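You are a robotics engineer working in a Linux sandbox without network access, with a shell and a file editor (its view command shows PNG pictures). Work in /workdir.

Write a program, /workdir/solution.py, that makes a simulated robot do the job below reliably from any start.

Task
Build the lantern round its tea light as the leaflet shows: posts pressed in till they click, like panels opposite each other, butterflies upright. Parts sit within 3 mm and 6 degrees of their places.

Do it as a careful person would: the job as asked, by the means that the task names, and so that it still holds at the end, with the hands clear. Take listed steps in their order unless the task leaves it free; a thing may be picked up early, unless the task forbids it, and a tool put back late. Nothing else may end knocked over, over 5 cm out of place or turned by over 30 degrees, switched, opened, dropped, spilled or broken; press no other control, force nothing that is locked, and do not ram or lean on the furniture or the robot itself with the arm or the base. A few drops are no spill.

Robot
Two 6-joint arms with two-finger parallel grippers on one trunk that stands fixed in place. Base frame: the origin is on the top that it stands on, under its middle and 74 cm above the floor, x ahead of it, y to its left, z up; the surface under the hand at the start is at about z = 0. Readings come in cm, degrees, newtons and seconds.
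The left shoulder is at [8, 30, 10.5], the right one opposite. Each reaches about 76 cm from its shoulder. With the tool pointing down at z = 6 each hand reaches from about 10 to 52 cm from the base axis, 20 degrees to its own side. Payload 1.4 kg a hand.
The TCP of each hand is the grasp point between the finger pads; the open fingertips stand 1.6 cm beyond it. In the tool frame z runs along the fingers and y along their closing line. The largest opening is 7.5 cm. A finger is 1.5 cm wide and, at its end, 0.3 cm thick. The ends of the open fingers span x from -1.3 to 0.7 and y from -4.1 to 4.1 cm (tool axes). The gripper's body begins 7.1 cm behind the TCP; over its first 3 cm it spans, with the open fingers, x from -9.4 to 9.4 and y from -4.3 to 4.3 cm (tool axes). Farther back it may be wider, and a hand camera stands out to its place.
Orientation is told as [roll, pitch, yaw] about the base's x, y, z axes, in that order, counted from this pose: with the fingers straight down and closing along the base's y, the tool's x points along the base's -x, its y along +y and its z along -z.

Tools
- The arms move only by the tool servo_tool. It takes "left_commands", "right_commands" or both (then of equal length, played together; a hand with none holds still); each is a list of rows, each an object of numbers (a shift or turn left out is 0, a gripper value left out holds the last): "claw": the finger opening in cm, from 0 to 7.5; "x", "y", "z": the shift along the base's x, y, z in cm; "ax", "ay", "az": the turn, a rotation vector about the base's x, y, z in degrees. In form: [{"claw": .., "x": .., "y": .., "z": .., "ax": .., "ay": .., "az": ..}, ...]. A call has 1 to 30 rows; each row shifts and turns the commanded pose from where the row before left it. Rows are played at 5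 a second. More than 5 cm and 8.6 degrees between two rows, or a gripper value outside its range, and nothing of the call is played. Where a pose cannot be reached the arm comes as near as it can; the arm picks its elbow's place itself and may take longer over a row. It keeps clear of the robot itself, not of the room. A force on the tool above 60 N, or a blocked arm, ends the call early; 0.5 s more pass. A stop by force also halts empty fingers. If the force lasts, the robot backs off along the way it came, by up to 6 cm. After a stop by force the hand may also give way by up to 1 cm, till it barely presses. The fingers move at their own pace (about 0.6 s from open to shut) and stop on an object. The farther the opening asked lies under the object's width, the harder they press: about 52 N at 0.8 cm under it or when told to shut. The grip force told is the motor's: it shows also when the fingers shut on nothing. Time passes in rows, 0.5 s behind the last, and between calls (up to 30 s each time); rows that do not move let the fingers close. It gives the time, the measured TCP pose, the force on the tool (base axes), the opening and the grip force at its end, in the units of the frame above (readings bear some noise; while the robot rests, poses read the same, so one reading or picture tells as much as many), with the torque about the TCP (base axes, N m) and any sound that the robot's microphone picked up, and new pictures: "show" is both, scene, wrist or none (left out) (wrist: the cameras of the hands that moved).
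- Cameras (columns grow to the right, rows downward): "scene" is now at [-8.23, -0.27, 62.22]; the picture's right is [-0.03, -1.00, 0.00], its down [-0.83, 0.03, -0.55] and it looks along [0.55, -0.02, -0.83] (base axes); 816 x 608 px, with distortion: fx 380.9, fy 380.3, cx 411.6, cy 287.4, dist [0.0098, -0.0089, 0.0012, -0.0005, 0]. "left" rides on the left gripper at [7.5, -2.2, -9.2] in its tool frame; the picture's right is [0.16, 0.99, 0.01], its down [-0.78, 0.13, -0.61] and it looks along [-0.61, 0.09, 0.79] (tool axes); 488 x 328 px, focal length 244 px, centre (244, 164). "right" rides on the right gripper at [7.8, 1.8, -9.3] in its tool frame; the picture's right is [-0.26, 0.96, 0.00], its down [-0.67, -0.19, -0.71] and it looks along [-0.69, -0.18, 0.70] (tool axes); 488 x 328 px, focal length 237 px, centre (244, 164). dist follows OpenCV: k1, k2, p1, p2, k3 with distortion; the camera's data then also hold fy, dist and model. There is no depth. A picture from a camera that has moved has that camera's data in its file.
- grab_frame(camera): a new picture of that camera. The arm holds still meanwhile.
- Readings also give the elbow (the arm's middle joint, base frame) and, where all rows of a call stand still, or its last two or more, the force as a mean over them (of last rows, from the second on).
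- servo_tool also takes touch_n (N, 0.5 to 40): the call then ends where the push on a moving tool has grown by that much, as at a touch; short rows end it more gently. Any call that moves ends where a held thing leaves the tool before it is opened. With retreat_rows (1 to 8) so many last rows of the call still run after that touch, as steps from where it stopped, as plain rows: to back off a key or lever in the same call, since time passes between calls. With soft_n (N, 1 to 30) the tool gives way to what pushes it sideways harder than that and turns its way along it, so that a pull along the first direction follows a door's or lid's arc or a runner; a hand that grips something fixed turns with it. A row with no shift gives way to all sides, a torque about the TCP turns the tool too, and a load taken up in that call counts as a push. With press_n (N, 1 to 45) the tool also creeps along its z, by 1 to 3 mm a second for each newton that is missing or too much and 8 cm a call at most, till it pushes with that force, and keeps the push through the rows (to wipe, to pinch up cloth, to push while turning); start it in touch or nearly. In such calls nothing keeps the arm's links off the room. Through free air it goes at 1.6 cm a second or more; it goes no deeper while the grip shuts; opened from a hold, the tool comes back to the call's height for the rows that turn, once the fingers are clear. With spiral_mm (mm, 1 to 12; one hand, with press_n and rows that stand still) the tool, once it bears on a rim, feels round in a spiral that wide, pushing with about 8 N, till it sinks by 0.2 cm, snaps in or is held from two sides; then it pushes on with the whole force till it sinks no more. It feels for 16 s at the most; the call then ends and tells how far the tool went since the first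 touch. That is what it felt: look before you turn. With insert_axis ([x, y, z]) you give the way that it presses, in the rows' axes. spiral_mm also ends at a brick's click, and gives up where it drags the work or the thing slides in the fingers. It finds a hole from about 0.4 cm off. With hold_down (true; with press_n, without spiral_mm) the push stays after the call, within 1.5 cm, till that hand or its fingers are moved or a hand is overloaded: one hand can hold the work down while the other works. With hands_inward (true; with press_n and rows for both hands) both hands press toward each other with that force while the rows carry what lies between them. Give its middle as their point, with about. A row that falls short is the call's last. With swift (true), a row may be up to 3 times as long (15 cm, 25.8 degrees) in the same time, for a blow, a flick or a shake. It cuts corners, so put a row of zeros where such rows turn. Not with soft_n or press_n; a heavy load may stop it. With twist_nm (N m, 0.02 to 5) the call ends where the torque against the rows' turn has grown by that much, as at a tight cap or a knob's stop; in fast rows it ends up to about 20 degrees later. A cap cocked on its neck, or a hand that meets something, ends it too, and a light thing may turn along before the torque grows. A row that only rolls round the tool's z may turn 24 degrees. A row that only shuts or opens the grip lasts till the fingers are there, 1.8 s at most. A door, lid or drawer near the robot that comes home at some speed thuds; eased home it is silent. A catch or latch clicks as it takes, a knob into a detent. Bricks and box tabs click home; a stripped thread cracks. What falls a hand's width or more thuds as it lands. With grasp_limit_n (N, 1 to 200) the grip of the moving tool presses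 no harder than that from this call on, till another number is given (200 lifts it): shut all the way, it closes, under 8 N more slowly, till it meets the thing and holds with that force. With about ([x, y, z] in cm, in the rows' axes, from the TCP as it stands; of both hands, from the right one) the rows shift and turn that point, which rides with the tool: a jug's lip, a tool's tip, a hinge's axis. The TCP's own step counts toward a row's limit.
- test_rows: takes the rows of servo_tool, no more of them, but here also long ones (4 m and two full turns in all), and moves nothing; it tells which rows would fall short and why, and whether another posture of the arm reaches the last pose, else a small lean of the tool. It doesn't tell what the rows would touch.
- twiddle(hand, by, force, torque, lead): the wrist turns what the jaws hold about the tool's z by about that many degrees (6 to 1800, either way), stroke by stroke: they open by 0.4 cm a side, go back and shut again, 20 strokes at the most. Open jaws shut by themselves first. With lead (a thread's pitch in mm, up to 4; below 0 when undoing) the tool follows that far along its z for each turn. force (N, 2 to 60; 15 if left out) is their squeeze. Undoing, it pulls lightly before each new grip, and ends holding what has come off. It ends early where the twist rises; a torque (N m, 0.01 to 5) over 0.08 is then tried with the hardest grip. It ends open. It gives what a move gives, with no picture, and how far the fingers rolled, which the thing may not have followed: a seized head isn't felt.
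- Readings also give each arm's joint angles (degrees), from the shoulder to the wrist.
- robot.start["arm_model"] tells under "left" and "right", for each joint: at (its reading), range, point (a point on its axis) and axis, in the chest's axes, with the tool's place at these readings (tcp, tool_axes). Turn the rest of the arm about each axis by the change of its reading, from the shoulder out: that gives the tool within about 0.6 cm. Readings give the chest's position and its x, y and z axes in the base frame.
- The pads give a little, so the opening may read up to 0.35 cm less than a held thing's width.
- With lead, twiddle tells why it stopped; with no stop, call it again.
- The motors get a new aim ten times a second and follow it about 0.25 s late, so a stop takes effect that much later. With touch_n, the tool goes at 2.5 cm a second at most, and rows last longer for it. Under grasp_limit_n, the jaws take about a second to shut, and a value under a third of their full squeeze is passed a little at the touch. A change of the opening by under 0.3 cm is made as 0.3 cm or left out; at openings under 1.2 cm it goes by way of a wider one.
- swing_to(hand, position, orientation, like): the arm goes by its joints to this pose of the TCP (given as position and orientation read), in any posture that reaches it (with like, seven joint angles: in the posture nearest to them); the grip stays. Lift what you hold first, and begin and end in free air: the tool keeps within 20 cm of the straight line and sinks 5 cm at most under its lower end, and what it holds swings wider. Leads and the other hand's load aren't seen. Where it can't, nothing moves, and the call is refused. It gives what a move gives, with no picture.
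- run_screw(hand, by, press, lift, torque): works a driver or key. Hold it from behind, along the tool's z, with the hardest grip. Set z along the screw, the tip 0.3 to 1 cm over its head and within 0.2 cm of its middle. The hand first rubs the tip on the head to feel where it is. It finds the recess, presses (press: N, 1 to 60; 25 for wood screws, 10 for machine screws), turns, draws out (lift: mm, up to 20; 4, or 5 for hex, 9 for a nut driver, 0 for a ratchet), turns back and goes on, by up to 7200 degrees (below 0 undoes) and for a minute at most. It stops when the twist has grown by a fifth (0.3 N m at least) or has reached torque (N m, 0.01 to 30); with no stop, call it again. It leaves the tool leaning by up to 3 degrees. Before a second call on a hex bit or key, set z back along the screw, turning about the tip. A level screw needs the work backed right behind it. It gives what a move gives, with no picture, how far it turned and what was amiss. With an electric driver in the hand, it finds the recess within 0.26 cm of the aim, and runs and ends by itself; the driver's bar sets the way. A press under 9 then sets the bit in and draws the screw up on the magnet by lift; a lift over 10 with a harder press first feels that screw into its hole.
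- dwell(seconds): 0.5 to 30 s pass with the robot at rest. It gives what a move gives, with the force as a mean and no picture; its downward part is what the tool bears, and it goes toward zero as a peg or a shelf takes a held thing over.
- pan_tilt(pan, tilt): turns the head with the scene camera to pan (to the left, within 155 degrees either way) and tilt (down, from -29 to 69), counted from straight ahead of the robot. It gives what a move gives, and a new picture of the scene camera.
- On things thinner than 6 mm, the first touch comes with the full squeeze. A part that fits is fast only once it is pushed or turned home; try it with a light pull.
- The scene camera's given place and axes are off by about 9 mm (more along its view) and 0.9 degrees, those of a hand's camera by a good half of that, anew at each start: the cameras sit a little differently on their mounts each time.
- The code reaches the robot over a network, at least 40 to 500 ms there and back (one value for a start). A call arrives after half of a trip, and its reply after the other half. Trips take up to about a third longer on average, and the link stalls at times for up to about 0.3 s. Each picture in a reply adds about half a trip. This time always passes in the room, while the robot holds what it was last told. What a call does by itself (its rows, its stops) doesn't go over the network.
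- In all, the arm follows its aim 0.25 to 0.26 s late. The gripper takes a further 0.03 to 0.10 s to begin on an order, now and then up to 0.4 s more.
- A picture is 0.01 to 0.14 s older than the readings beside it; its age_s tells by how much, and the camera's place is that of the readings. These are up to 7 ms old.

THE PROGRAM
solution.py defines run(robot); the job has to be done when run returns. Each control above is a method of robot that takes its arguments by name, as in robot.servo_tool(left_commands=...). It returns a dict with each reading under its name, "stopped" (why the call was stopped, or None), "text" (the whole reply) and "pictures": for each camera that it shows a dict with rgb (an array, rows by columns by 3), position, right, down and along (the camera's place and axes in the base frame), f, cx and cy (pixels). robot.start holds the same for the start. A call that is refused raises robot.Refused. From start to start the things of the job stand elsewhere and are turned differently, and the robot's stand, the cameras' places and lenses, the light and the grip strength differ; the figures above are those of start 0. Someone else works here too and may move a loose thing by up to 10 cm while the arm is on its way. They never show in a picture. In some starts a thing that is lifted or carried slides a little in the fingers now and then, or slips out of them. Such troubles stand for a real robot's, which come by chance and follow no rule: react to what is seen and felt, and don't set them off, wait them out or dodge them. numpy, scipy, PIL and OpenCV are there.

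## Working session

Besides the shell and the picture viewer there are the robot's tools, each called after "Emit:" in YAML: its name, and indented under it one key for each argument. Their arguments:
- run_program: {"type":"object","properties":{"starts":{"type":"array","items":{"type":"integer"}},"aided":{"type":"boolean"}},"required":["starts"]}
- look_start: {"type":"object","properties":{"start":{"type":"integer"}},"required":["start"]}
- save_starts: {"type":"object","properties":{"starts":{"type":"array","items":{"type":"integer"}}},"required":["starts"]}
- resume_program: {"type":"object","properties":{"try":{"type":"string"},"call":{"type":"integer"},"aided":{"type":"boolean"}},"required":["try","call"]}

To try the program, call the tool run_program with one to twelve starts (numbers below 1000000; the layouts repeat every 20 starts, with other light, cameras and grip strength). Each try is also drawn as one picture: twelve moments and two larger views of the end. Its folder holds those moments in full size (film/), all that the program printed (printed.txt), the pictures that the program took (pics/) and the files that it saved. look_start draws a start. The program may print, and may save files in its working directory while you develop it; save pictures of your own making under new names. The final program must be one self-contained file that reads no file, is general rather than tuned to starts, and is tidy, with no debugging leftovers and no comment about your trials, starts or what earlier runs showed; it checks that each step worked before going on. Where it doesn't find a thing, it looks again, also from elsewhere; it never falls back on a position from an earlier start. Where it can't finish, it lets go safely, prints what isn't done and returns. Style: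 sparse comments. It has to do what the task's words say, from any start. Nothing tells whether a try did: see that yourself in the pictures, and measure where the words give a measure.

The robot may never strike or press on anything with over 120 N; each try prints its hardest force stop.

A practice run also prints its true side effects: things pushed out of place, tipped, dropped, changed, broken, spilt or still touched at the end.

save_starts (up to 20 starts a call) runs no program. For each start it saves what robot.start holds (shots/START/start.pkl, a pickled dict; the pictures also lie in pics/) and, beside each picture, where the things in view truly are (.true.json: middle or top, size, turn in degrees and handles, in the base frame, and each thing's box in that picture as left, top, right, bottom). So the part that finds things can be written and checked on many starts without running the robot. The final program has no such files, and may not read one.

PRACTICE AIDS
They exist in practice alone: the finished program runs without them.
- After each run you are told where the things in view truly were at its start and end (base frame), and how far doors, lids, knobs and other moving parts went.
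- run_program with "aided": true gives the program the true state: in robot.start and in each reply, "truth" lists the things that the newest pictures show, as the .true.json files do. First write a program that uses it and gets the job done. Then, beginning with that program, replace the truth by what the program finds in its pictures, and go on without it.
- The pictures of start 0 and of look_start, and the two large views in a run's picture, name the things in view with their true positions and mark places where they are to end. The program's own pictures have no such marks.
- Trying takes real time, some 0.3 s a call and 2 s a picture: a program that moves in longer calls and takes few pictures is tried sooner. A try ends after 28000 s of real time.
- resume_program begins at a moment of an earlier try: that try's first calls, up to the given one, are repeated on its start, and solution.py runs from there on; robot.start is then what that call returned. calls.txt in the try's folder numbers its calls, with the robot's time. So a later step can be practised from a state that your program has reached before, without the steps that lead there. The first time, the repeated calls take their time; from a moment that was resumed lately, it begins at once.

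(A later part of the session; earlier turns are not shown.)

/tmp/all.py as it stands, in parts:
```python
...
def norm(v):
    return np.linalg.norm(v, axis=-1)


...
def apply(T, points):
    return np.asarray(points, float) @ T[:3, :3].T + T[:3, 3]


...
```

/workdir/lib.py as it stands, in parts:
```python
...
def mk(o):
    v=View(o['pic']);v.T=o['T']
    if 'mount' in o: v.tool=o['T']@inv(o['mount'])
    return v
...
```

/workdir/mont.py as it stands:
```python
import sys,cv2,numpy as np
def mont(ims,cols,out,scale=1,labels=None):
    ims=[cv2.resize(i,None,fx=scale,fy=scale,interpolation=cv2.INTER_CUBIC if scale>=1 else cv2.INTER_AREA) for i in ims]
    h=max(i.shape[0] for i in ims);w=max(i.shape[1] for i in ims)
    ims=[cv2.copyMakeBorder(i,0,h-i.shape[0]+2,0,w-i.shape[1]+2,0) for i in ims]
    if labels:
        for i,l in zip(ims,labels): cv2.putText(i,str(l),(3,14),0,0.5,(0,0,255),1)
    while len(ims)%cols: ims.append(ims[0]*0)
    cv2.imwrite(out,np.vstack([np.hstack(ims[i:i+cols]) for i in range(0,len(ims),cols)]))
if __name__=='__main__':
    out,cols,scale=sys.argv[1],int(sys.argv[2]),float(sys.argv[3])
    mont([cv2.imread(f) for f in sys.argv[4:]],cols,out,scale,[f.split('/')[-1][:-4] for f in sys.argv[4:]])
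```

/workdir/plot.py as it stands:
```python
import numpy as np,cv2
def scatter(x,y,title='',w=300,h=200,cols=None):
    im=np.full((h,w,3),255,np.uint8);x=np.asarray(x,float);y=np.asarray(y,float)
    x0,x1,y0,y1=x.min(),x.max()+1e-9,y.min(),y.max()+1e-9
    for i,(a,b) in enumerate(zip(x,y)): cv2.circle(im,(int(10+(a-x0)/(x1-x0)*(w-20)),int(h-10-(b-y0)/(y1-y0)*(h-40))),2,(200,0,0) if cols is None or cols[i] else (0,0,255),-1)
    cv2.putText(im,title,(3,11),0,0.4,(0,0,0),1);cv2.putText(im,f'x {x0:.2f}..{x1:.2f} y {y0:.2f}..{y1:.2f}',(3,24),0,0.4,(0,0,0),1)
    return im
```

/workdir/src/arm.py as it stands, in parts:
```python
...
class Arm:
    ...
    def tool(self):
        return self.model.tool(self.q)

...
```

```bash
cd /workdir && cat src/kin.py src/view.py; cat lib.py v1.py v2.py
```

```text
import numpy as np
import cv2
from scipy import ndimage
from scipy.optimize import least_squares
from scipy.spatial.transform import Rotation

# ---------------------------------------------------------------- geometry

X, Y, Z = np.eye(3)
DOWN = np.diag([-1.0, 1.0, -1.0])
SIDE = {"left": 1, "right": -1}
LOW = np.array([-148.0, -88, 2, -88, 2, -118])
HIGH = np.array([173.0, 118, 175, 88, 178, 118])
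LINKS = np.array([[2, 0, 0], [0, 0, 26.4], [-6, 0, 24.5], [0, 0, 7.4], [0, 0, 0], [4.4, 0, 16.63]])


def norm(v):
    return np.linalg.norm(v, axis=-1)


def unit(v):
    v = np.asarray(v, float)
    return v / np.maximum(norm(v), 1e-12)[..., None]


def wrap(a, period=360.0):
    return (a + period / 2) % period - period / 2


def rot(v):
    return cv2.Rodrigues(np.radians(np.asarray(v, float)))[0]


def rotvec(R):
    return Rotation.from_matrix(R).as_rotvec(degrees=True)


def pose(R, p):
    T = np.eye(4)
    T[:3, :3], T[:3, 3] = R, p
    return T


def shift(p):
    return pose(np.eye(3), p)


def upright(p, yaw):
    return pose(rot(Z * yaw), p)


def inv(T):
    return pose(T[:3, :3].T, -T[:3, :3].T @ T[:3, 3])


def apply(T, points):
    return np.asarray(points, float) @ T[:3, :3].T + T[:3, 3]


def nudge(T, d):
    return pose(rot(d[3:6]) @ T[:3, :3], T[:3, 3] + d[:3])


def gap(A, B):
    """The shift and turn that nudge B to A."""
    return np.r_[A[:3, 3] - B[:3, 3], rotvec(A[:3, :3] @ B[:3, :3].T)]


def heading(T):
    return np.degrees(np.arctan2(T[1, 0], T[0, 0]))


def tool_pose(p, yaw=0.0, lean=0.0, roll=0.0):
    return pose(rot(Z * yaw) @ rot(-Y * lean) @ rot(X * roll) @ DOWN, p)


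def chain(side, q):
    """Joint places, joint axes and the tool's pose."""
    axes = (-side * Z, Y, Y, Y, -side * X, -side * Z)
    R, p = np.eye(3), np.array([6.0, 30.0 * side, 10.5])
    places, turns = [], []
    for axis, angle, link in zip(axes, q - np.array([0, 0, 0, 0, 90, 0]), LINKS):
        places.append(p)
        turns.append(R @ axis)
        R = R @ rot(axis * angle)
        p = p + R @ link
    return np.array(places), np.array(turns), pose(R, p)


def forward(side, q):
    return chain(side, q)[2]


def jacobian(side, q):
    places, turns, T = chain(side, q)
    return np.vstack([np.radians(np.cross(turns, T[:3, 3] - places)).T, turns.T])


def inverse(side, T):
    """Joint angles with the elbow up, or None beyond the arm's length."""
    w = apply(T, -LINKS[5]) - [6.0, 30.0 * side, 10.5]
    swing = np.degrees(np.arctan2(w[1], w[0]))
    R = rot(-Z * swing) @ T[:3, :3]
    pitch = np.degrees(np.arctan2(R[0, 2], R[2, 2])) % 360
    R = rot(-Y * pitch) @ R
    tilt = np.degrees(np.arctan2(-R[1, 2], R[2, 2]))
    roll = np.degrees(np.arctan2(-R[0, 1], R[0, 0]))
    out = np.hypot(w[0], w[1]) - 2 - 7.4 * np.sin(np.radians(pitch))
    up = w[2] - 7.4 * np.cos(np.radians(pitch))
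    upper, fore = norm(LINKS[1]), norm(LINKS[2])
    c = (out ** 2 + up ** 2 - upper ** 2 - fore ** 2) / (2 * upper * fore)
    if abs(c) > 0.985:
        return None
    bend = np.arccos(c)
    shoulder = np.degrees(np.arctan2(out, up) - np.arctan2(fore * np.sin(bend), upper + fore * c))
    elbow = np.degrees(bend + np.arctan2(6, 24.5))
    return np.array([-side * swing, shoulder, elbow, pitch - shoulder - elbow, 90 - side * tilt, -side * roll])


def joint_room(q):
    return -99.0 if q is None else float(np.minimum(q - LOW, HIGH - q).min())


# ---------------------------------------------------------------- pictures


def blur(image, sigma):
    return cv2.GaussianBlur(image, (0, 0), sigma)


def grow(mask, pixels):
    kernel = cv2.getStructuringElement(cv2.MORPH_ELLIPSE, (2 * abs(pixels) + 1,) * 2)
    return (cv2.dilate if pixels > 0 else cv2.erode)(mask.astype(np.uint8), kernel) > 0


def sample(image, uv):
    flat = np.nan_to_num(uv.reshape(-1, 2)).astype(np.float32)
    n = len(flat)
    flat = np.vstack([flat, np.zeros((-n % 256 + 256, 2), np.float32)]).reshape(-1, 256, 2)
    out = cv2.remap(image, flat, None, cv2.INTER_LINEAR, borderMode=cv2.BORDER_REPLICATE)
    return out.reshape((-1,) + image.shape[2:])[:n].reshape(uv.shape[:-1] + image.shape[2:])


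class View:
    """A picture with its camera's pose T (axes: right, down, along)."""

    def __init__(self, picture):
        self.rgb = np.ascontiguousarray(picture["rgb"])
        self.h, self.w = self.rgb.shape[:2]
        self.f = picture["f"]
        self.K = np.array([[self.f, 0, picture["cx"] - 0.5],
                           [0, picture.get("fy", self.f), picture["cy"] - 0.5], [0, 0, 1]])
        self.dist = np.array(picture.get("dist", np.zeros(5)), float)
        u, _, vt = np.linalg.svd(np.array([picture[k] for k in ("right", "down", "along")]).T)
        self.told = pose(u @ vt, picture["position"])
        self.T = self.tool = self.told
        self.located = True
        self.log = np.log(self.rgb.astype(np.float32) + 10)
        soft = blur(self.log, 0.8)
        self.colour = blur(self.rgb.astype(np.float32), 0.6)
        self.pale = self.colour @ np.float32([0.55, 0, 0.45])
        self.blue = self.colour @ np.float32([0, 0, 1])
        self.wood = self.colour @ np.float32([1, -0.3, -0.7])
        self.teal = self.colour @ np.float32([-1.3, 0.5, 0.5])
        self.purple = self.colour @ np.float32([0.35, -1.15, 0.65])
        self.dyed = np.maximum(self.teal, self.purple)
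        self.hand = np.zeros((self.h, self.w), np.float32)
        self.light = soft.mean(2)
        self.tint = np.dstack([soft[..., 1] - soft[..., 0], soft[..., 1] - soft[..., 2]])
        self.grey = -100 * norm(self.tint)

    @property
    def eye(self):
        return self.T[:3, 3]

    def project(self, points):
        c = (points - self.eye) @ self.T[:3, :3]
        xy = c[..., :2] / np.maximum(c[..., 2:], 0.1)
        if self.dist.any():
            k1, k2, p1, p2, k3 = self.dist
            x, y = np.clip(xy[..., 0], -2, 2), np.clip(xy[..., 1], -2, 2)
            r = np.minimum(x * x + y * y, 3)
            xy = xy * (1 + r * (k1 + r * (k2 + r * k3)))[..., None] + np.stack(
                [2 * p1 * x * y + p2 * (r + 2 * x * x), p1 * (r + 2 * y * y) + 2 * p2 * x * y], -1)
        return xy * self.K[[0, 1], [0, 1]] + self.K[:2, 2]

    def bearings(self, uv):
        uv = np.asarray(uv, float)
        xy = cv2.undistortPoints(uv.reshape(-1, 1, 2), self.K, self.dist).reshape(uv.shape)
        return unit(np.concatenate([xy, np.ones_like(xy[..., :1])], -1))

    def on_level(self, uv, z):
        d = self.bearings(uv) @ self.T[:3, :3].T
        return self.eye + d * (z - self.eye[2]) / np.minimum(d[..., 2:], -1e-3)

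    def inside(self, uv, margin=2):
        return ((uv >= margin) & (uv <= np.array([self.w, self.h]) - 1 - margin)).all(-1)

    def shows(self, points):
        uv = self.project(points)
        clear = (sample(self.hand, uv) < 0.5) | (apply(inv(self.tool), points)[..., 0] > 0.6)
        return clear & self.inside(uv, 3) & ((points - self.eye) @ self.T[:3, 2] > 1)


def commonest(tints):
    counts, ea, eb = np.histogram2d(*tints.T, bins=100, range=[[-1.5, 1.5]] * 2)
    i, j = np.unravel_index(np.argmax(blur(counts, 1.0)), counts.shape)
    return np.array([ea[i], eb[j]]) + 0.015


PITCH = 2.0


class Grid:
    """The lines of the cutting mat in one picture; they tell where its camera truly is."""

    def __init__(self, view):
        self.view = view
        self.rays = self.normals = np.zeros((0, 3))
        view.mat = np.zeros((view.h, view.w), bool)
        tint = blur(view.tint, 1.2)
        v, u = np.mgrid[0:view.h:4, 0:view.w:4]
        ground = view.on_level(np.dstack([u, v]), 0.0)
        green = (norm(ground - [25, 0, 0]) < 32) & (tint[v, u, 0] > 0.08) & (tint[v, u, 0] < 0.95)
        green &= view.light[v, u] > np.log(62)
        if green.sum() < 100:
            return
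        view.mat_tint = commonest(tint[v, u][green])
        view.mat = norm(tint - view.mat_tint) < 0.09 + 0.1 * view.mat_tint[0]
        g = blur(view.log.mean(2), 0.9)
        gx, gy, xx, yy, xy = (cv2.Sobel(g, cv2.CV_32F, *o) / s for o, s in
                              (((1, 0), 8), ((0, 1), 8), ((2, 0), 4), ((0, 2), 4), ((1, 1), 4)))
        angle = 0.5 * np.arctan2(-2 * blur(xy, 1.5), blur(yy - xx, 1.5))
        nx, ny = np.cos(angle), np.sin(angle)
        curve = -(xx * nx * nx + 2 * xy * nx * ny + yy * ny * ny)
        step = (gx * nx + gy * ny) / np.maximum(curve, 1e-6)
        ridge = grow(view.mat, -2) & (curve > 0.003) & (curve < 0.09) & (np.abs(step) < 0.55)
        ridge[:2], ridge[-2:], ridge[:, :2], ridge[:, -2:] = False, False, False, False
        if ridge.sum() < 150:
            return
        strength = np.hypot(2 * blur(xy, 1.5), blur(yy - xx, 1.5)) * curve
        v, u = np.nonzero(ridge & (strength > np.percentile(strength[ridge], 35)))
        n = np.stack([nx[v, u], ny[v, u]], 1)
        uv = np.stack([u, v], 1) + n * step[v, u, None]
        self.rays = view.bearings(uv)
        self.normals = unit(np.cross(self.rays, view.bearings(uv + n[:, ::-1] * [1, -1])))

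    def level(self, R):
        """Turns the camera's axes R (in the mat's frame) till the lines run along x and y."""
        for width in (0.15, 0.12, 0.1, 0.08, 0.06, 0.05, 0.05, 0.05):
            n = self.normals @ R.T
            along = np.eye(3)[np.argmin(np.abs(n[:, :2]), 1)]
            r = (n * along).sum(1)
            w = np.exp(-0.5 * (r / width) ** 2) * (self.rays @ R[2] < -0.4)
            J = np.cross(n, along)
            R = rot(np.degrees(np.linalg.solve((J.T * w) @ J + np.eye(3), -1.5 * (J.T * w) @ r))) @ R
        return R

    def crossings(self, T):
        d = self.rays @ T[:3, :3].T
        keep = d[:, 2] < -0.35
        d, n = d[keep], self.normals[keep] @ T[:3, :3].T
        axis = np.argmax(np.abs(n[:, :2]), 1)
        keep = np.abs(n[:, :2]).min(1) < 0.25 * np.abs(n[:, :2]).max(1)
        d, axis = d[keep], axis[keep]
        far = -T[2, 3] / d[:, 2]
        return d, axis, far, T[axis, 3] + far * d[np.arange(len(d)), axis]

    def lock(self, T, stretch, turns=(0.0,)):
        """The height, heading and phase near T at which the lines fall in step."""
        best = (-1.0, T)
        scales = np.exp(np.arange(-stretch, stretch, 0.006))
        for turn in turns:
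            R = rot(Z * turn) @ T[:3, :3]
            d, axis, _, u = self.crossings(pose(R, [0, 0, T[2, 3]]))
            every = max(1, len(u) // 2000)
            d, axis, u = d[::every], axis[::every], u[::every]
            waves = np.exp(2j * np.pi / PITCH * np.outer(scales, u)) * d[:, 2] ** 2
            sums = np.stack([waves[:, axis == k].sum(1) for k in (0, 1)], 1)
            k = np.argmax(np.abs(sums).sum(1))
            if np.abs(sums[k]).sum() > best[0]:
                xy = T[:2, 3] + wrap(-np.angle(sums[k]) * PITCH / (2 * np.pi) - T[:2, 3], PITCH)
                best = (np.abs(sums[k]).sum(), pose(R, np.r_[xy, T[2, 3] * scales[k]]))
        return best[1]

    def refine(self, T):
        """The pose that puts the lines on the lattice, its information and the share that fits."""
        for width in (2.5, 2.0, 1.5, 1.2, 1.0, 0.8, 0.6, 0.5, 0.5):
            d, axis, far, u = self.crossings(T)
            m = np.eye(3)[axis]
            m[:, 2] = -d[np.arange(len(d)), axis] / d[:, 2]
            pixels = self.view.f / (far * norm(m))
            r = wrap(u, PITCH) * pixels
            J = np.hstack([m, np.radians(far[:, None] * np.cross(d, m))]) * pixels[:, None]
            w = np.exp(-0.5 * (r / np.minimum(width, 0.17 * PITCH * pixels)) ** 2) * (PITCH * pixels > 5)
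            H = (J.T * w) @ J
            T = nudge(T, np.linalg.solve(H + np.eye(6), -(J.T * w) @ r))
        wide = PITCH * pixels > 5
        hits = (np.abs(r) < 0.6) - 1.2 / (PITCH * pixels)
        share = min(hits[wide & (axis == k)].sum() / ((wide & (axis == k)).sum() + 60) for k in (0, 1))
        return T, H, share

    def locate(self, T):
        """The camera's pose in the mat's frame, begun from T, with its information; or None."""
        if len(self.rays) < 100:
            return None
        found = self.refine(self.lock(T, 0.04))
        if found[2] < 0.6:
            levelled = pose(self.level(T[:3, :3]), T[:3, 3])
            other = self.refine(self.lock(levelled, 0.16, (-1.2, -0.6, 0, 0.6, 1.2)))
            found = max(found, self.refine(other[0]), key=lambda f: f[2])
        found[0][:2, 3] = T[:2, 3] + wrap(found[0][:2, 3] - T[:2, 3], PITCH)
        return found if found[2] > 0.35 else None

    def heading(self):
        n = self.normals @ self.view.T[:3, :3].T
        return np.degrees(np.angle(np.exp(4j * np.arctan2(n[:, 1], n[:, 0])).sum())) / 4


exec(''.join(open(f'/workdir/src/{n}.py').read() for n in ('kin','view','calib','fit','things','arm','job','dev')))
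import pickle,time,json,glob,os,sys
from mont import mont
from plot import scatter
np.set_printoptions(linewidth=200,suppress=True,precision=2)
def mk(o):
    v=View(o['pic']);v.T=o['T']
    if 'mount' in o: v.tool=o['T']@inv(o['mount'])
    return v
def crop(v,c,hw,hh,k,segs=(),pts=(),gain=1.0,cols=None):
    M=np.array([[k,0,(hw-c[0])*k],[0,k,(hh-c[1])*k]],float)
    im=cv2.warpAffine(np.clip(v.rgb[...,::-1]*gain,0,255).astype(np.uint8),M,(int(2*hw*k),int(2*hh*k)),flags=cv2.INTER_CUBIC)
    f=lambda uv:tuple(np.clip((M@np.r_[uv,1])*16,-1e6,1e6).astype(int).tolist())
    for s in segs:
        a,b=v.project(np.array(s));cv2.line(im,f(a),f(b),(0,0,255),1,cv2.LINE_AA,4)
    for p in pts: cv2.circle(im,f(p),16,(0,255,255),-1,cv2.LINE_AA,4)
    return im
def scene(s):
    st=pickle.load(open(f'/workdir/shots/{s}/start.pkl','rb'));v=View(st['pictures']['scene']);g=Grid(v);M=upright([0,0,0],g.heading());v.T=M@g.locate(inv(M)@v.T)[0]
    return v,json.load(open(f'/workdir/shots/{s}/pics/000_scene.true.json'))['things']
SHOTS=sorted(int(d) for d in os.listdir('/workdir/shots') if os.path.exists(f'/workdir/shots/{d}/start.pkl'))
from lib import *
# usage: v1.py rundir i j k ... : montage of logged views with the models drawn in
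def draw(o,k=1.6):
    v=mk(o);segs=[]
    cls={c.__name__:c for c in (Leaflet,Lantern,Rack,Post,TeaLight,Roof)}
    for c,n,T,kk,w in o['things']:
        t=Panel(T,kk,n.split()[0]) if c=='Panel' else cls[c](T,kk)
        for f,e in t.edges(apply(inv(T),v.eye)/kk):
            e=apply(T,e*kk)
            segs+=[s[:2] for s in e if ((s[:2]-v.eye)@v.T[:3,2]>1).all()]
    return crop(v,(v.w/2,v.h/2),v.w/2,v.h/2,k*488/v.w,segs)
if __name__=='__main__':
    L=pickle.load(open(f'runs/{sys.argv[1]}/log.pkl','rb'))
    ims=[cv2.resize(draw(L[int(i)]),(780,524)) for i in sys.argv[2:]]
    for im,i in zip(ims,sys.argv[2:]): cv2.putText(im,i,(5,25),0,0.9,(0,255,255),2)
    while len(ims)%2 and len(ims)>1: ims.append(ims[0]*0)
    cv2.imwrite('v/a.png',np.vstack([np.hstack(ims[i:i+2]) for i in range(0,len(ims),2)]))
from lib import *
# usage: v2.py kind run:i ... zoom on held part with the hold of the next view
ims=[]
for a in sys.argv[1:]:
    n,r,i=a.split(':');L=pickle.load(open(f'runs/{r}/log.pkl','rb'));o=L[int(i)];v=mk(o);k=[t for t in o['things'] if t[0]=='Lantern'][0][3]
    T=v.tool@L[int(i)+1]['hold'];m=HeldPost(T,k) if n=='post' else Panel(T,k,n)
    segs=[s[:2] for f,e in m.edges(apply(inv(T),v.eye)/k) for s in apply(T,e*k)]
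    pts=np.vstack([v.project(np.linspace(*s,5 if n=='post' else 14)) for s in segs])
    c=v.project(apply(v.tool,[0,0,0.5]));im=crop(v,c,32,100,4,pts=pts,gain=1.3) if n=='post' else crop(v,c-[0,30],45,140.7,2.845,pts=pts,gain=1.3);cv2.putText(im,i,(5,25),0,0.9,(0,255,255),2);ims.append(im[:800])
cv2.imwrite('v/a.png',np.hstack(ims))
```

```bash
cd /workdir && ls runs | tail -8; for s in 5 8; do echo == $s; grep -v '^play' runs/016_start$s/out.txt | cut -c1-170 | head -40; done
```

```text
014_start5
015_start5
016_start13
016_start16
016_start2
016_start4
016_start5
016_start8
== 5
view 0 scene True 
view 1 scene True 
candidates base [(0.84, 21.0, -13.0), (0.31, 25.0, 9.0), (0.29, 19.0, -28.0)]
lantern 0.98 132 0.96
view 2 scene True 
candidates rack [(0.63, 29.0, 10.0), (0.36, 24.0, 10.0), (0.34, 24.0, -29.0), (0.33, 32.0, 9.0)]
view 3 scene True 
candidates roof [(0.64, 27.0, -34.0), (0.51, 20.0, -34.0)]
landmark [ 0.    2.02 -0.  ] 0.99 205
view 4 right True 13.3
landmark [ 0.03  0.   -0.  ] 0.98 197
view 5 right True 17.9
landmark [-0.01 -0.   -0.  ] 0.99 212
view 6 right True 23.6
landmark [ 0.02  0.01 -0.  ] 0.99 198
view 7 right True 28.8
scale 0.96 0.97 ['purple panel', 'purple panel', 'teal panel', 'teal panel', 'post', 'post', 'post', 'post']
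view 8 scene True 
candidates tea light [(0.69, 15.0, -30.0)]
Traceback (most recent call last):
  File "solution.py", line 1781, in run
    try: _run(robot)
         ~~~~^^^^^^^
  File "solution.py", line 1756, in run
    Builder(robot).build(done)
    ~~~~~~~~~~~~~~~~~~~~^^^^^^
  File "solution.py", line 1747, in build
    self.build_in(parts, seat)
    ~~~~~~~~~~~~~^^^^^^^^^^^^^
  File "solution.py", line 1704, in build_in
    arm, part, grip = self.choose(self.source(parts), seat)
                                  ~~~~~~~~~~~^^^^^^^
  File "solution.py", line 1689, in source
    self.find_loose(parts[0])
    ~~~~~~~~~~~~~~~^^^^^^^^^^
  File "solution.py", line 1373, in find_loose
    if part.spot(self.close_up(T[:3, 3] - Z * part.height / 2, 23, turn), 3, self.boxes(part, 0.05)):
                 ~~~~~~~~~~~~~^^^^^^^^^^^^^^^^^^^^^^^^^^^^^^^^^^^^^^^^^^
  File "solution.py", line 1327, in close_up
    raise Failed("no hand camera can get a view")
== 8
view 0 scene True 
view 1 scene True 
candidates base [(0.85, 19.0, -10.0), (0.33, 17.0, 24.0), (0.33, 19.0, -27.0), (0.32, 20.0, 9.0)]
lantern 0.98 156 1.01
view 2 scene True 
candidates rack [(0.67, 24.0, 10.0), (0.36, -8.0, -23.0), (0.36, -8.0, -28.0), (0.36, 24.0, -28.0)]
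view 3 scene True 
candidates roof [(0.57, 32.0, -31.0)]
landmark [-0.    0.01  0.  ] 0.99 210
view 4 right True 16.1
landmark [0.02 0.01 0.  ] 0.99 205
view 5 right True 22.4
landmark [-0.    0.01  0.  ] 0.99 208
view 6 right True 28.9
landmark [0.02 0.   0.  ] 0.99 206
view 7 right True 35.0
scale 1.01 1.01 ['purple panel', 'purple panel', 'teal panel', 'teal panel', 'post', 'post', 'post', 'post']
view 8 scene True 
candidates tea light [(0.58, 17.0, -33.0)]
Traceback (most recent call last):
  File "solution.py", line 1781, in run
    try: _run(robot)
         ~~~~^^^^^^^
  File "solution.py", line 1756, in run
    Builder(robot).build(done)
    ~~~~~~~~~~~~~~~~~~~~^^^^^^
  File "solution.py", line 1747, in build
    self.build_in(parts, seat)
    ~~~~~~~~~~~~~^^^^^^^^^^^^^
  File "solution.py", line 1704, in build_in
    arm, part, grip = self.choose(self.source(parts), seat)
                                  ~~~~~~~~~~~^^^^^^^
  File "solution.py", line 1689, in source
    self.find_loose(parts[0])
    ~~~~~~~~~~~~~~~^^^^^^^^^^
  File "solution.py", line 1373, in find_loose
    if part.spot(self.close_up(T[:3, 3] - Z * part.height / 2, 23, turn), 3, self.boxes(part, 0.05)):
                 ~~~~~~~~~~~~~^^^^^^^^^^^^^^^^^^^^^^^^^^^^^^^^^^^^^^^^^^
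  File "solution.py", line 1327, in close_up
    raise Failed("no hand camera can get a view")
```

```bash
cd /workdir && for s in 2 13 16; do echo == $s; grep -v '^play' runs/016_start$s/out.txt | cut -c1-150 | grep -v '^ ' | tail -24; done
```

```text
== 2
spot post 0.66 0.81 22 [-0.11 -0.06  0.    0.   -0.   74.68]
spot post 0.32 0.37 10 [-0.17 -1.17  0.   -0.   -0.   63.68]
PLAN post 2.4 right [-0.37  0.   -2.58] 15.0
view 18 right True 91.4
flanks 0.8 52
spot post 0.37 0.45 19 [-0.03 -0.37 -0.    0.   -0.   -0.27]
view 19 right True 97.0
at [-0.   -0.03 -0.04 -0.4   0.08  0.02]
view 20 right True 111.5
track True 0.98 178 [ 0.   -0.01 -0.   -0.02]
crown 0.01
view 21 right True 114.8
track True 0.98 175 [ 0.    0.01  0.   -0.08]
gauge 0.53 9 [ -0.12  -0.02  -2.38  -0.38 -12.45  -0.03]
view 22 right True 117.4
track True 0.98 191 [ 0.   -0.    0.    0.03]
gauge 0.53 9 [ -0.17  -0.02  -2.18  -0.4  -11.68  -0.05]
view 23 right True 119.9
track True 0.98 175 [ 0.01 -0.   -0.   -0.05]
gauge 0.5 8 [ -0.03  -0.03  -2.81  -0.48 -11.46  -0.07]
Traceback (most recent call last):
<run_path>.Failed: the post is not to be seen in the fingers

cpu 7.62
== 13
spot post 0.42 0.59 16 [ 0.37 -0.09  0.    0.   -0.   21.38]
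spot post 0.3 0.36 9 [ 0.03  0.    0.    0.   -0.   80.21]
PLAN post 3.06 right [-0.47  0.   -2.69] 30.0
view 27 right True 148.5
flanks 0.84 70
spot post 0.42 0.54 22 [-0.03 -0.01  0.   -0.    0.   -1.43]
view 28 right True 155.4
at [ 0.03 -0.03  0.06 -0.13  0.17  0.09]
view 29 right True 169.3
track True 0.96 176 [ 0.06 -0.05  0.    0.73]
crown 0.2
view 30 right True 173.1
track True 0.98 182 [ 0.02  0.03 -0.    0.06]
gauge 0.33 8 [ 0.39  0.01  0.49  0.17  5.95 -0.1 ]
view 31 right True 175.6
track True 0.98 177 [-0.   -0.   -0.   -0.01]
gauge 0.37 7 [ -0.16  -0.01  -2.68  -0.12 -15.39   0.  ]
view 32 right True 178.4
track True 0.98 154 [-0.    0.    0.    0.01]
gauge 0.32 7 [ -0.98  -0.     0.67  -0.   -14.05  -0.04]
Traceback (most recent call last):
<run_path>.Failed: the post is not to be seen in the fingers

cpu 8.52
== 16
gauge 0.58 15 [ 0.18  0.01 -0.4   0.21  3.03 -0.09]
view 56 right True 389.4
track True 0.97 167 [ 0.01 -0.01 -0.   -0.04]
gauge 0.76 19 [ 0.02  0.   -0.55 -0.    0.32  0.01]
view 57 right True 391.9
track True 0.96 163 [-0.01  0.01  0.    0.03]
crown 0.0
view 58 right True 400.2
track True 0.96 155 [ 0. -0. -0. -0.]
crown 0.15
HOVER False [-3.22  0.88  3.53 -0.3   2.81  0.7 ]
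view 59 right True 405.3
track True 0.97 135 [ 0.    0.01  0.   -0.02]
gauge 0.4 10 [ 0.   -0.    0.16 -0.03  0.08  0.01]
view 60 right True 407.8
track True 0.97 170 [ 0.   -0.01 -0.    0.01]
gauge 0.56 14 [-0.04  0.    0.12 -0.01 -0.61  0.01]
view 61 right True 410.5
track True 0.97 114 [-0.    0.01  0.    0.06]
gauge 0.46 12 [ 0.14  0.01  0.29  0.16  2.36 -0.06]
Traceback (most recent call last):
<run_path>.Failed: the post is not to be seen in the fingers

cpu 12.17
```

```bash
cd /workdir && python3 v1.py 016_start2 18 19 20 21 && cp v/a.png v/b.png && python3 v2.py post:016_start2:21 post:016_start2:22 post:016_start13:30 post:016_start13:31 post:016_start16:56 post:016_start16:59 post:016_start16:60
```

```text
(no output)
```

View /workdir/v/b.png

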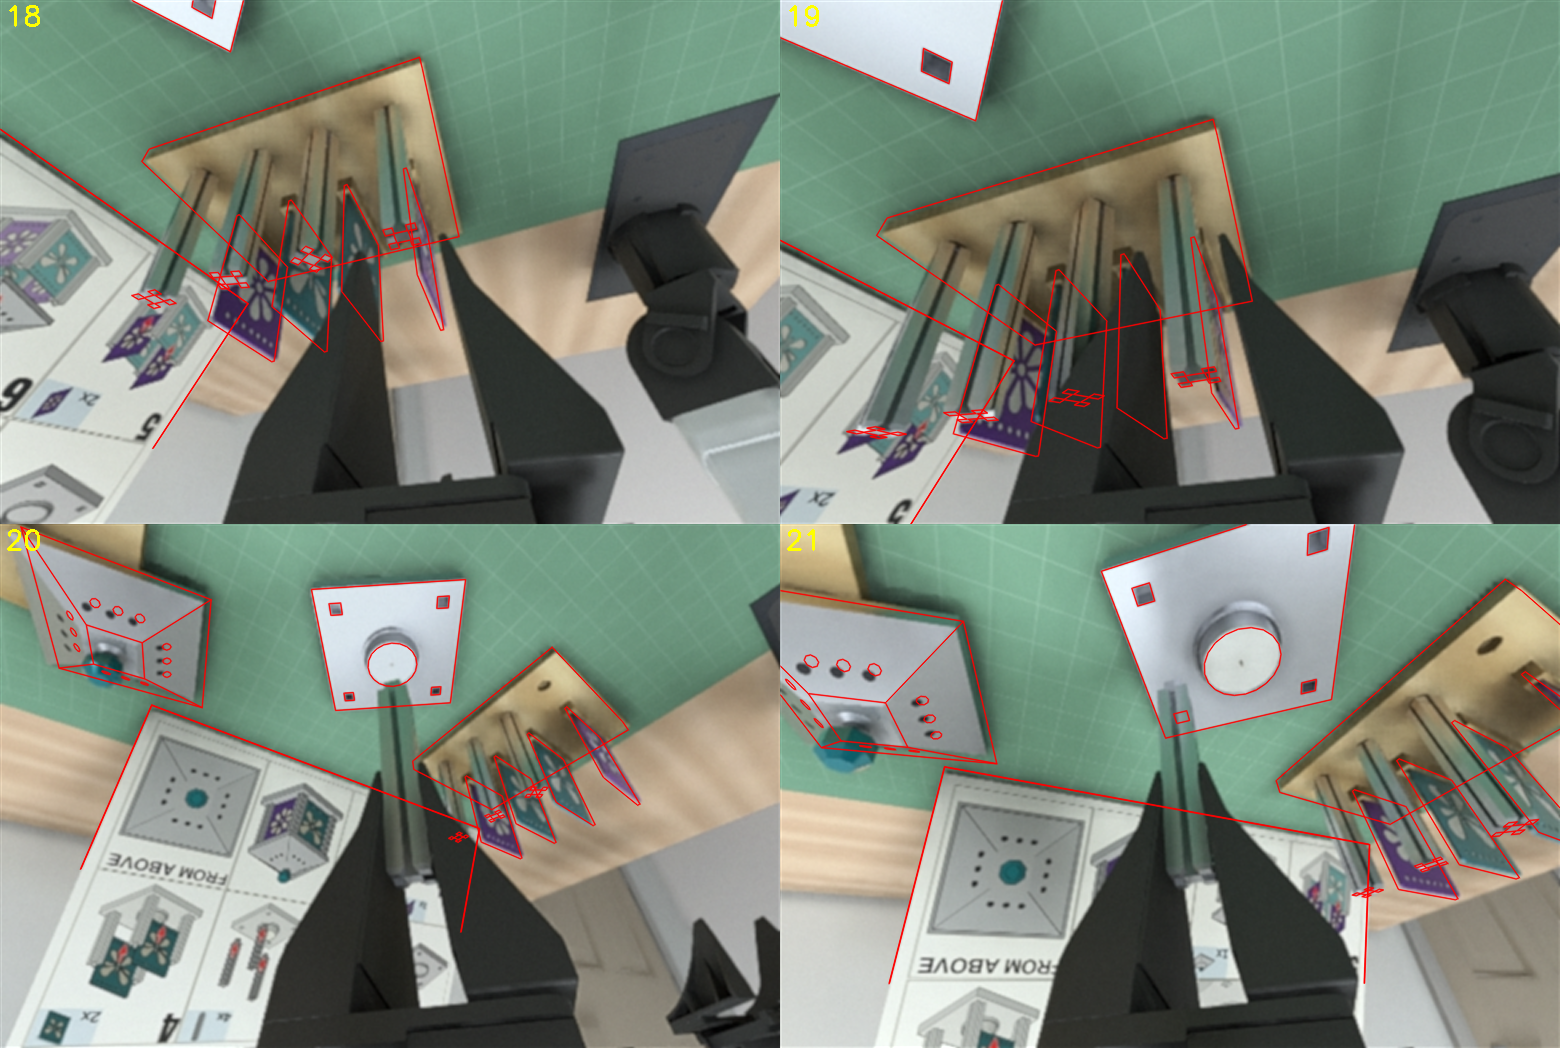

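View /workdir/v/a.png

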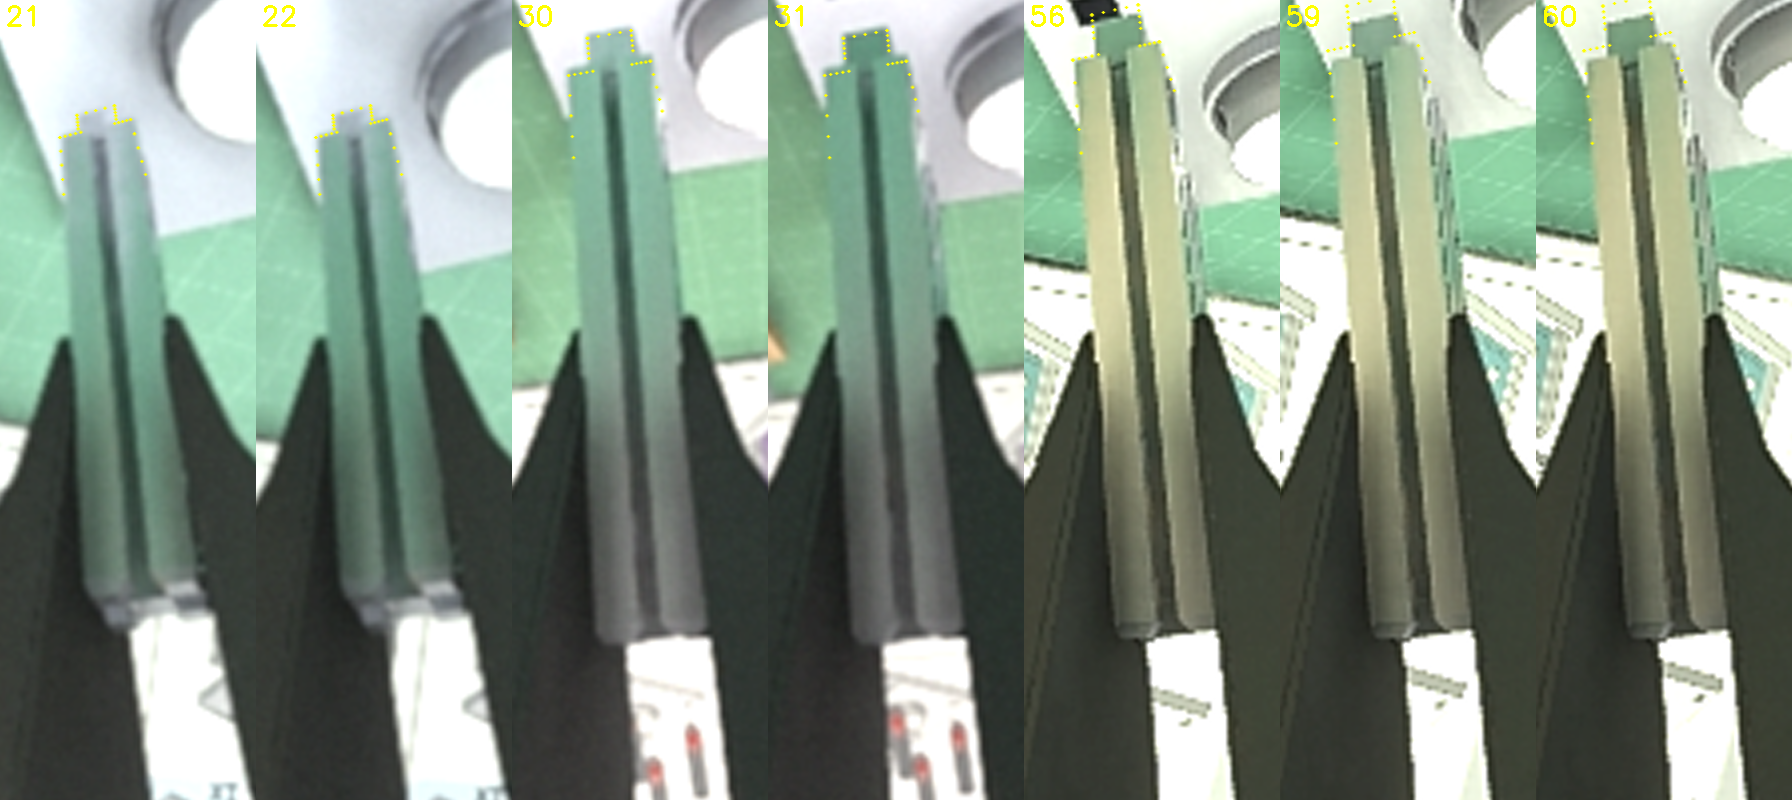

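```bash
cd /workdir && cat a4.py; grep -v '^play\|^track\|^spot' runs/016_start16/out.txt | cut -c1-110 | awk '/PLAN post/{p=1} p' | head -120
```

```text
from lib import *
# crown on all in-hand post views
for r in sys.argv[1:]:
    L=pickle.load(open(f'runs/{r}/log.pkl','rb'));out=[]
    for i,o in enumerate(L):
        if not o.get('truth') or abs(o['open']-1.25)>0.2: continue
        b=[t for t in o['truth'] if t['name'].endswith('base')]
        if not b: continue
        v=mk(o);k=[t for t in o['things'] if t[0]=='Lantern'][0][3];m=HeldPost(v.tool@o['hold'],k)
        top=max(t['foot_top_z'][1] for t in o['truth'] if t['name'].endswith('post'))-b[0]['foot_top_z'][0]
        s=(m.crown(v)-m.T)[2,3];out.append(f'{i}:{s:.2f}/{m.T[2,3]+s-top:.2f}')
    print(r,' '.join(out[:14]+out[14::4]))
PLAN post 2.23 right [-0.37  0.   -2.58] 15.0
view 18 right True 87.2
flanks 0.83 60
view 19 right True 91.2
at [ 0.04 -0.02  0.01 -0.04  0.28  0.  ]
view 20 right True 106.0
crown 0.01
view 21 right True 109.3
gauge 0.78 18 [ 0.29  0.03  0.37  0.52  4.16 -0.09]
view 22 right True 112.1
crown 0.21
HOVER False [ 0.59 -1.   12.46 -0.9  -2.63  0.46]
view 23 right True 117.5
gauge 0.68 15 [-0.23  0.    0.07 -0.14 -2.33  0.04]
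view 24 right True 120.4
crown 0.16
HOVER False [-0.6   1.52 13.41  1.07  0.97 -0.47]
view 25 right True 125.7
gauge 0.77 17 [ 0.22 -0.   -0.05  0.07  2.12 -0.01]
view 26 right True 128.5
crown 0.17
HOVER False [-0.09  1.47 10.79  0.31 -1.   -0.36]
view 27 right True 134.1
gauge 0.77 17 [-0.21  0.    0.06 -0.11 -2.13 -0.  ]
view 28 right True 137.0
crown 0.11
view 29 right True 151.4
crown 0.01
HOVER True [ 0.65 -0.08  3.03 -3.24  0.85 -0.89]
view 30 right True 156.2
crown 0.02
DIP post 0 [ 0.71 -0.08  3.04 -2.82  4.4  -0.6 ] [-1.5 -0.8  0. ]
view 31 right True 180.4
crown 0.08
HOVER True [-2.35  0.45  5.22 -1.69 10.77 -3.26]
view 32 right True 183.3
crown 0.02
DIP post 1 [-3.01  0.49 -4.02 -0.89 22.19 -3.3 ] [ 0.  -0.8 -0.1]
push 6 [-0.13 -0.17  5.54] [35.4  -7.1   7.45] []
push 12 [0.16 0.05 9.76] [35.39 -7.11  7.37] []
push 18 [ 0.39 -0.25 16.76] [35.29 -7.1   7.28] []
push 24 [-0.21 -1.93 22.43] [35.21 -7.16  7.05] ['heard: snap']
view 33 right True 198.7
SEATED post None 0.59 26 [-0.07  0.02 -0.01  0.    0.   -0.73]
view 34 right True 202.1
SEATED post 0 0.85 23 [-0.06  0.03 -0.   -0.    0.    0.06]
DONE post 202.1
view 35 right True 206.2
PLAN post 3.02 right [-0.47  0.   -2.69] 30.0
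view 36 right True 209.8
flanks 0.69 57
view 37 right True 215.1
at [ 0.01  0.01  0.1  -0.04  0.03 -0.03]
view 38 right True 225.5
crown 0.93
view 39 right True 229.6
gauge 0.84 21 [ 0.2   0.02 -0.68  0.45  3.25 -0.07]
view 40 right True 253.1
crown 0.02
view 41 right True 274.9
crown 0.02
view 42 right True 296.6
crown 0.02
view 43 right True 318.5
crown 0.04
view 44 right True 340.2
crown 0.04
HOVER True [ 1.07 -0.33  2.87  2.5   3.8  -2.35]
view 45 right True 345.0
crown 0.04
DIP post 0 [ 9.21 -1.26  2.96  2.39  2.83 -2.12] [-2.4 -0.7  2.8]
view 46 right True 350.2
crown 0.48
HOVER False [-3.66  0.2  18.85  2.17  2.58 -2.5 ]
view 47 right True 355.2
gauge 0.4 10 [ 0.01  0.01  0.03  0.16  0.39 -0.02]
view 48 right True 357.8
gauge 0.76 19 [ 0.03  0.   -0.44 -0.03  0.78  0.01]
view 49 right True 360.3
crown 0.87
HOVER False [-2.36  0.69 23.51 -1.48  3.3   0.38]
view 50 right True 365.4
gauge 0.4 10 [ 0.01  0.01 -0.5   0.15  0.23  0.  ]
view 51 right True 368.0
gauge 0.56 14 [-0.03 -0.01 -0.31 -0.11 -0.48  0.02]
view 52 right True 370.8
gauge 0.84 21 [-0.02  0.   -0.88 -0.01 -0.35  0.02]
view 53 right True 373.4
crown 0.01
view 54 right True 381.8
crown 0.56
HOVER False [-2.66  0.8  11.85  1.22 -0.18 -3.34]
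view 55 right True 386.8
gauge 0.58 15 [ 0.18  0.01 -0.4   0.21  3.03 -0.09]
view 56 right True 389.4
gauge 0.76 19 [ 0.02  0.   -0.55 -0.    0.32  0.01]
view 57 right True 391.9
crown 0.0
view 58 right True 400.2
crown 0.15
HOVER False [-3.22  0.88  3.53 -0.3   2.81  0.7 ]
view 59 right True 405.3
gauge 0.4 10 [ 0.   -0.    0.16 -0.03  0.08  0.01]
view 60 right True 407.8
gauge 0.56 14 [-0.04  0.    0.12 -0.01 -0.61  0.01]
view 61 right True 410.5
gauge 0.46 12 [ 0.14  0.01  0.29  0.16  2.36 -0.06]
Traceback (most recent call last):
  File "solution.py", line 1781, in run
    try: _run(robot)
         ~~~~^^^^^^^
  File "solution.py", line 1756, in run
    Builder(robot).build(done)
    ~~~~~~~~~~~~~~~~~~~~^^^^^^
  File "solution.py", line 1747, in build
    self.build_in(parts, seat)
    ~~~~~~~~~~~~~^^^^^^^^^^^^^
  File "solution.py", line 1714, in build_in
    self.enter(arm, part, seat)
    ~~~~~~~~~~^^^^^^^^^^^^^^^^^
```

```bash
cd /workdir && cat > a8.py <<'E'
from lib import *
L=pickle.load(open(f'runs/{sys.argv[1]}/log.pkl','rb'))
for i in range(int(sys.argv[2]),int(sys.argv[3])):
    o=L[i]
    if 'q' not in o: continue
    v=mk(o);T=v.tool@o['hold'];b=[t for t in o['truth'] if t['name'].endswith('base')];lan=[t for t in o['things'] if t[0]=='Lantern'][0]
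    ps=sorted([t for t in o['truth'] if t['name'].endswith('post')],key=lambda t:norm(np.array(t.get('middle',t.get('top')))-v.tool[:3,3]))
    p=ps[0]
    if i==int(sys.argv[2]): print(p)
    print(i,o['q'],'est mid',apply(T,-Z*4.8*lan[3])-lan[2][:3,3],'axis',np.degrees(T[:2,2]),'true',np.array(p['middle'])-b[0]['middle']+Z*0.7 if b else None,p['size'],p['foot_top_z'])
E
python3 a8.py 016_start16 19 50; head -c 1500 runs/016_start16/calls.txt; ls runs/016_start16
```

```text
1 0.1 s grab_frame
2 0.6 s grab_frame
3 0.8 s grab_frame
4 1.1 s grab_frame
5 1.6 s grab_frame
6 2.2 s grab_frame
7 3.4 s grab_frame
8 4.9 s swing_to
9 8.4 s servo_tool
10 9.3 s swing_to
11 13.2 s servo_tool
12 14.1 s servo_tool
13 18.1 s servo_tool
14 19.0 s servo_tool
15 24.9 s servo_tool
16 25.8 s servo_tool
17 30.4 s servo_tool
18 31.4 s servo_tool
19 31.8 s grab_frame
20 34.7 s servo_tool
21 35.6 s servo_tool
22 39.5 s servo_tool
23 40.4 s servo_tool
24 42.0 s servo_tool
25 43.9 s servo_tool
26 44.8 s servo_tool
27 48.2 s servo_tool
28 50.2 s servo_tool
29 53.6 s servo_tool
30 54.4 s servo_tool
31 59.4 s servo_tool
32 60.2 s servo_tool
33 62.0 s servo_tool
34 63.5 s servo_tool
35 64.9 s servo_tool
36 65.9 s servo_tool
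37 68.0 s servo_tool
38 68.8 s servo_tool
39 70.6 s servo_tool
40 71.8 s servo_tool
41 73.9 s servo_tool
42 75.8 s servo_tool
43 76.7 s servo_tool
44 81.8 s servo_tool
45 82.7 s servo_tool
46 86.3 s servo_tool
47 87.2 s servo_tool
48 90.4 s servo_tool
49 91.2 s servo_tool
50 92.8 s servo_tool
51 94.3 s servo_tool
52 95.8 s servo_tool
53 97.3 s servo_tool
54 99.4 s servo_tool
55 101.6 s servo_tool
56 105.1 s servo_tool
57 106.0 s servo_tool
58 108.5 s servo_tool
59 109.3 s servo_tool
60 111.2 s servo_tool
61 112.1 s servo_tool
62 113.5 s servo_tool
63 114.8 s servo_tool
64 116.7 s servo_tool
65 117.5 s servo_tool
66 119.6 s servo_tool
67 120.4 s servo_tool
68 121.9 s servo_tool
69 123.1 s servo_tool
70 124.9 s servo_tool
71 125.7 s servo_tool
72 127.6 s servcalls.txt
film
film.png
log.pkl
out.txt
pics
printed.txt
push.pkl
solution.pyTraceback (most recent call last):
  File "/workdir/a8.py", line 7, in <module>
    ps=sorted([t for t in o['truth'] if t['name'].endswith('post')],key=lambda t:norm(np.array(t.get('middle',t.get('top')))-v.tool[:3,3]))
  File "/workdir/a8.py", line 7, in <lambda>
    ps=sorted([t for t in o['truth'] if t['name'].endswith('post')],key=lambda t:norm(np.array(t.get('middle',t.get('top')))-v.tool[:3,3]))
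                                                                                      ~~~~~~~~~~~~~~~~~~~~~~~~~~~~~~~~~~~~~~^~~~~~~~~~~~~
TypeError: unsupported operand type(s) for -: 'NoneType' and 'float'
```

```bash
cd /workdir && python3 -c "
import pickle
L=pickle.load(open('runs/016_start16/log.pkl','rb'))
for t in L[32]['truth']:
    if t['name'].endswith('post') or t['name'].endswith('base'): print(t)
"
```

```text
{'name': 'square lantern base', 'centre': [31.3, -6.5, 0.2], 'size': [9.9, 9.9, 1.9], 'yaw': 41.0, 'tilt': 0, 'foot_top_z': [-0.7, 1.2]}
{'name': 'grooved post', 'centre': [36.4, -6.8, 4.7], 'size': [1.3, 1.3, 9.5], 'yaw': -139.0, 'tilt': 1, 'foot_top_z': [0.0, 9.5]}
{'name': 'grooved post', 'centre': [30.7, 10.2, 4.4], 'size': [1.3, 1.3, 9.5], 'yaw': 41.0, 'tilt': 0, 'foot_top_z': [-0.3, 9.2]}
{'name': 'grooved post', 'centre': [34.7, 10.4, 4.4], 'size': [1.3, 1.3, 9.5], 'yaw': 76.0, 'tilt': 0, 'foot_top_z': [-0.3, 9.2]}
{'name': 'grooved post', 'centre': [38.7, 10.6, 4.4], 'size': [1.3, 1.3, 9.5], 'yaw': -72.0, 'tilt': 0, 'foot_top_z': [-0.3, 9.2]}
```

```bash
cd /workdir && cat > a8.py <<'E'
from lib import *
# usage: a8.py run i j name : held part, estimate against truth
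L=pickle.load(open(f'runs/{sys.argv[1]}/log.pkl','rb'));name=sys.argv[4] if len(sys.argv)>4 else 'post';h={'post':4.8,'panel':4.125,'roof':2.68,'light':0.75}[name];b=None
for i in range(int(sys.argv[3])):
    o=L[i]
    if 'q' not in o: continue
    b=([t for t in o['truth'] if t['name'].endswith('base')]+[b])[0]
    if i<int(sys.argv[2]): continue
    v=mk(o);T=v.tool@L[min(i+1,len(L)-1)]['hold'];lan=[t for t in o['things'] if t[0]=='Lantern'][0]
    ps=sorted([t for t in o['truth'] if name in t['name']],key=lambda t:norm(np.array(t['centre'])-b['centre']+lan[2][:3,3]-apply(T,-Z*h)))
    if not ps: continue
    p=ps[0];true=np.array(p['centre'])-np.r_[b['centre'][:2],b['foot_top_z'][0]]
    print(i,o['q'].round(1),'err',apply(T,-Z*h*lan[3])-lan[2][:3,3]-true,'tilt %.1f'%np.degrees(np.arccos(T[2,2])),p['tilt'],'foot %.1f'%(p['foot_top_z'][0]-b['foot_top_z'][0]))
E
python3 a8.py 016_start16 19 50
```

```text
19 [ 62.3  36.8  68.8  60.8  80.8 -29.3] err [ 0.05 -0.11 -0.65] tilt 0.8 0 foot 0.4
20 [44.4 13.3 76.9 84.6 88.8  1.3] err [-0.06  0.02  0.04] tilt 10.7 11 foot 11.3
21 [37.4 10.8 97.8 55.6 88.1 -2.6] err [-0.14 -0.01  0.48] tilt 4.5 1 foot 3.5
22 [36.9 14.7 96.1 48.7 88.1 -3.3] err [-0.11 -0.1   0.2 ] tilt 0.3 4 foot 2.4
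23 [ 37.4   6.2 103.9  49.9  88.   -2.8] err [-0.21 -0.05  0.27] tilt 2.2 4 foot 3.4
24 [37.4 17.1 92.8 52.3 88.  -2.8] err [-0.14 -0.08  0.5 ] tilt 0.1 2 foot 2.3
25 [ 37.4   8.7 101.4  52.2  88.   -2.8] err [-0.11 -0.05  0.45] tilt 2.3 2 foot 3.1
26 [37.4 14.9 96.1 48.8 88.  -2.8] err [-0.11 -0.06  0.24] tilt 0.1 4 foot 2.2
27 [ 37.3   6.5 103.8  50.3  88.   -2.8] err [-0.22 -0.02  0.33] tilt 1.6 3 foot 3.2
28 [37.3 17.  92.8 52.2 88.  -2.8] err [-0.13 -0.08  0.31] tilt 0.1 2 foot 2.3
29 [37.5 17.7 94.1 50.3 88.5 -2.8] err [-0.17 -0.08  0.36] tilt 0.3 2 foot 1.4
30 [37.5 18.2 93.5 50.9 88.4 -2.9] err [-0.14 -0.06  0.36] tilt 0.5 1 foot 1.4
31 [37.4 18.2 92.9 52.1 88.3 -2.6] err [-0.16 -0.09  0.28] tilt 1.1 1 foot 1.6
32 [37.5 19.5 93.  51.8 88.4 -2.6] err [-0.13 -0.08  0.35] tilt 2.2 1 foot 0.7
33 [37.3 19.6 82.7 62.4 88.3 -2.5] err [-0.06 -0.04  5.02] tilt 2.6 0 foot 0.4
34 [37.9 10.5 75.5 77.4 88.5  1.1] err [-4.17 -2.35 13.25] tilt 1.4 0 foot 0.4
35 [54.7 28.1 55.6 69.5 88.4  0.8] err [ 1.4  -2.98 12.27] tilt 8.6 0 foot 0.4
36 [60.2 26.4 75.9 48.3 98.  18.4] err [0.34 0.32 4.99] tilt 12.5 0 foot 0.4
37 [60.6 26.1 87.3 36.3 98.  17.5] err [-0.08  0.15  0.17] tilt 0.2 0 foot 0.4
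38 [43.9 12.6 76.9 84.5 88.7  0.9] err [0.32 0.3  0.79] tilt 25.1 25 foot 12.1
39 [ 36.9  -9.3 123.5  34.9  86.9  -2.8] err [-0.16 -0.01  0.31] tilt 3.3 1 foot 2.7
40 [ 35.1 -11.7 129.8  27.8  85.9  -4.2] err [-0.17 -0.05  0.35] tilt 0.2 4 foot 1.4
41 [ 35.3 -11.7 129.6  28.   85.8  -4.8] err [-0.19 -0.05  0.35] tilt 0.2 4 foot 1.4
42 [ 35.2 -11.7 129.7  28.   85.9  -4.3] err [-0.2  -0.08  0.35] tilt 0.3 4 foot 1.4
43 [ 35.3 -11.7 129.6  28.2  85.9  -4.5] err [-0.21 -0.09  0.35] tilt 0.3 3 foot 1.4
44 [ 35.  -11.6 129.5  28.2  85.8  -4.1] err [-0.21 -0.04  0.34] tilt 0.5 3 foot 1.4
45 [ 34.9  -9.8 128.2  27.7  85.9  -4.1] err [-0.14 -0.08  0.35] tilt 0.4 3 foot 1.4
46 [ 35.1 -13.5 128.4  31.1  85.9  -4. ] err [-0.2  -0.01  0.74] tilt 0.3 3 foot 2.5
47 [ 36.9 -12.1 126.9  31.4  87.1  -2.7] err [-0.16 -0.03  0.82] tilt 0.5 3 foot 2.7
48 [ 36.6 -16.8 130.   32.4  86.8  -3.3] err [-0.18 -0.09  0.33] tilt 0.7 4 foot 2.9
49 [ 35.2 -13.8 128.9  30.2  86.   -4.1] err [-0.17 -0.06  1.21] tilt 0.4 4 foot 2.5
```

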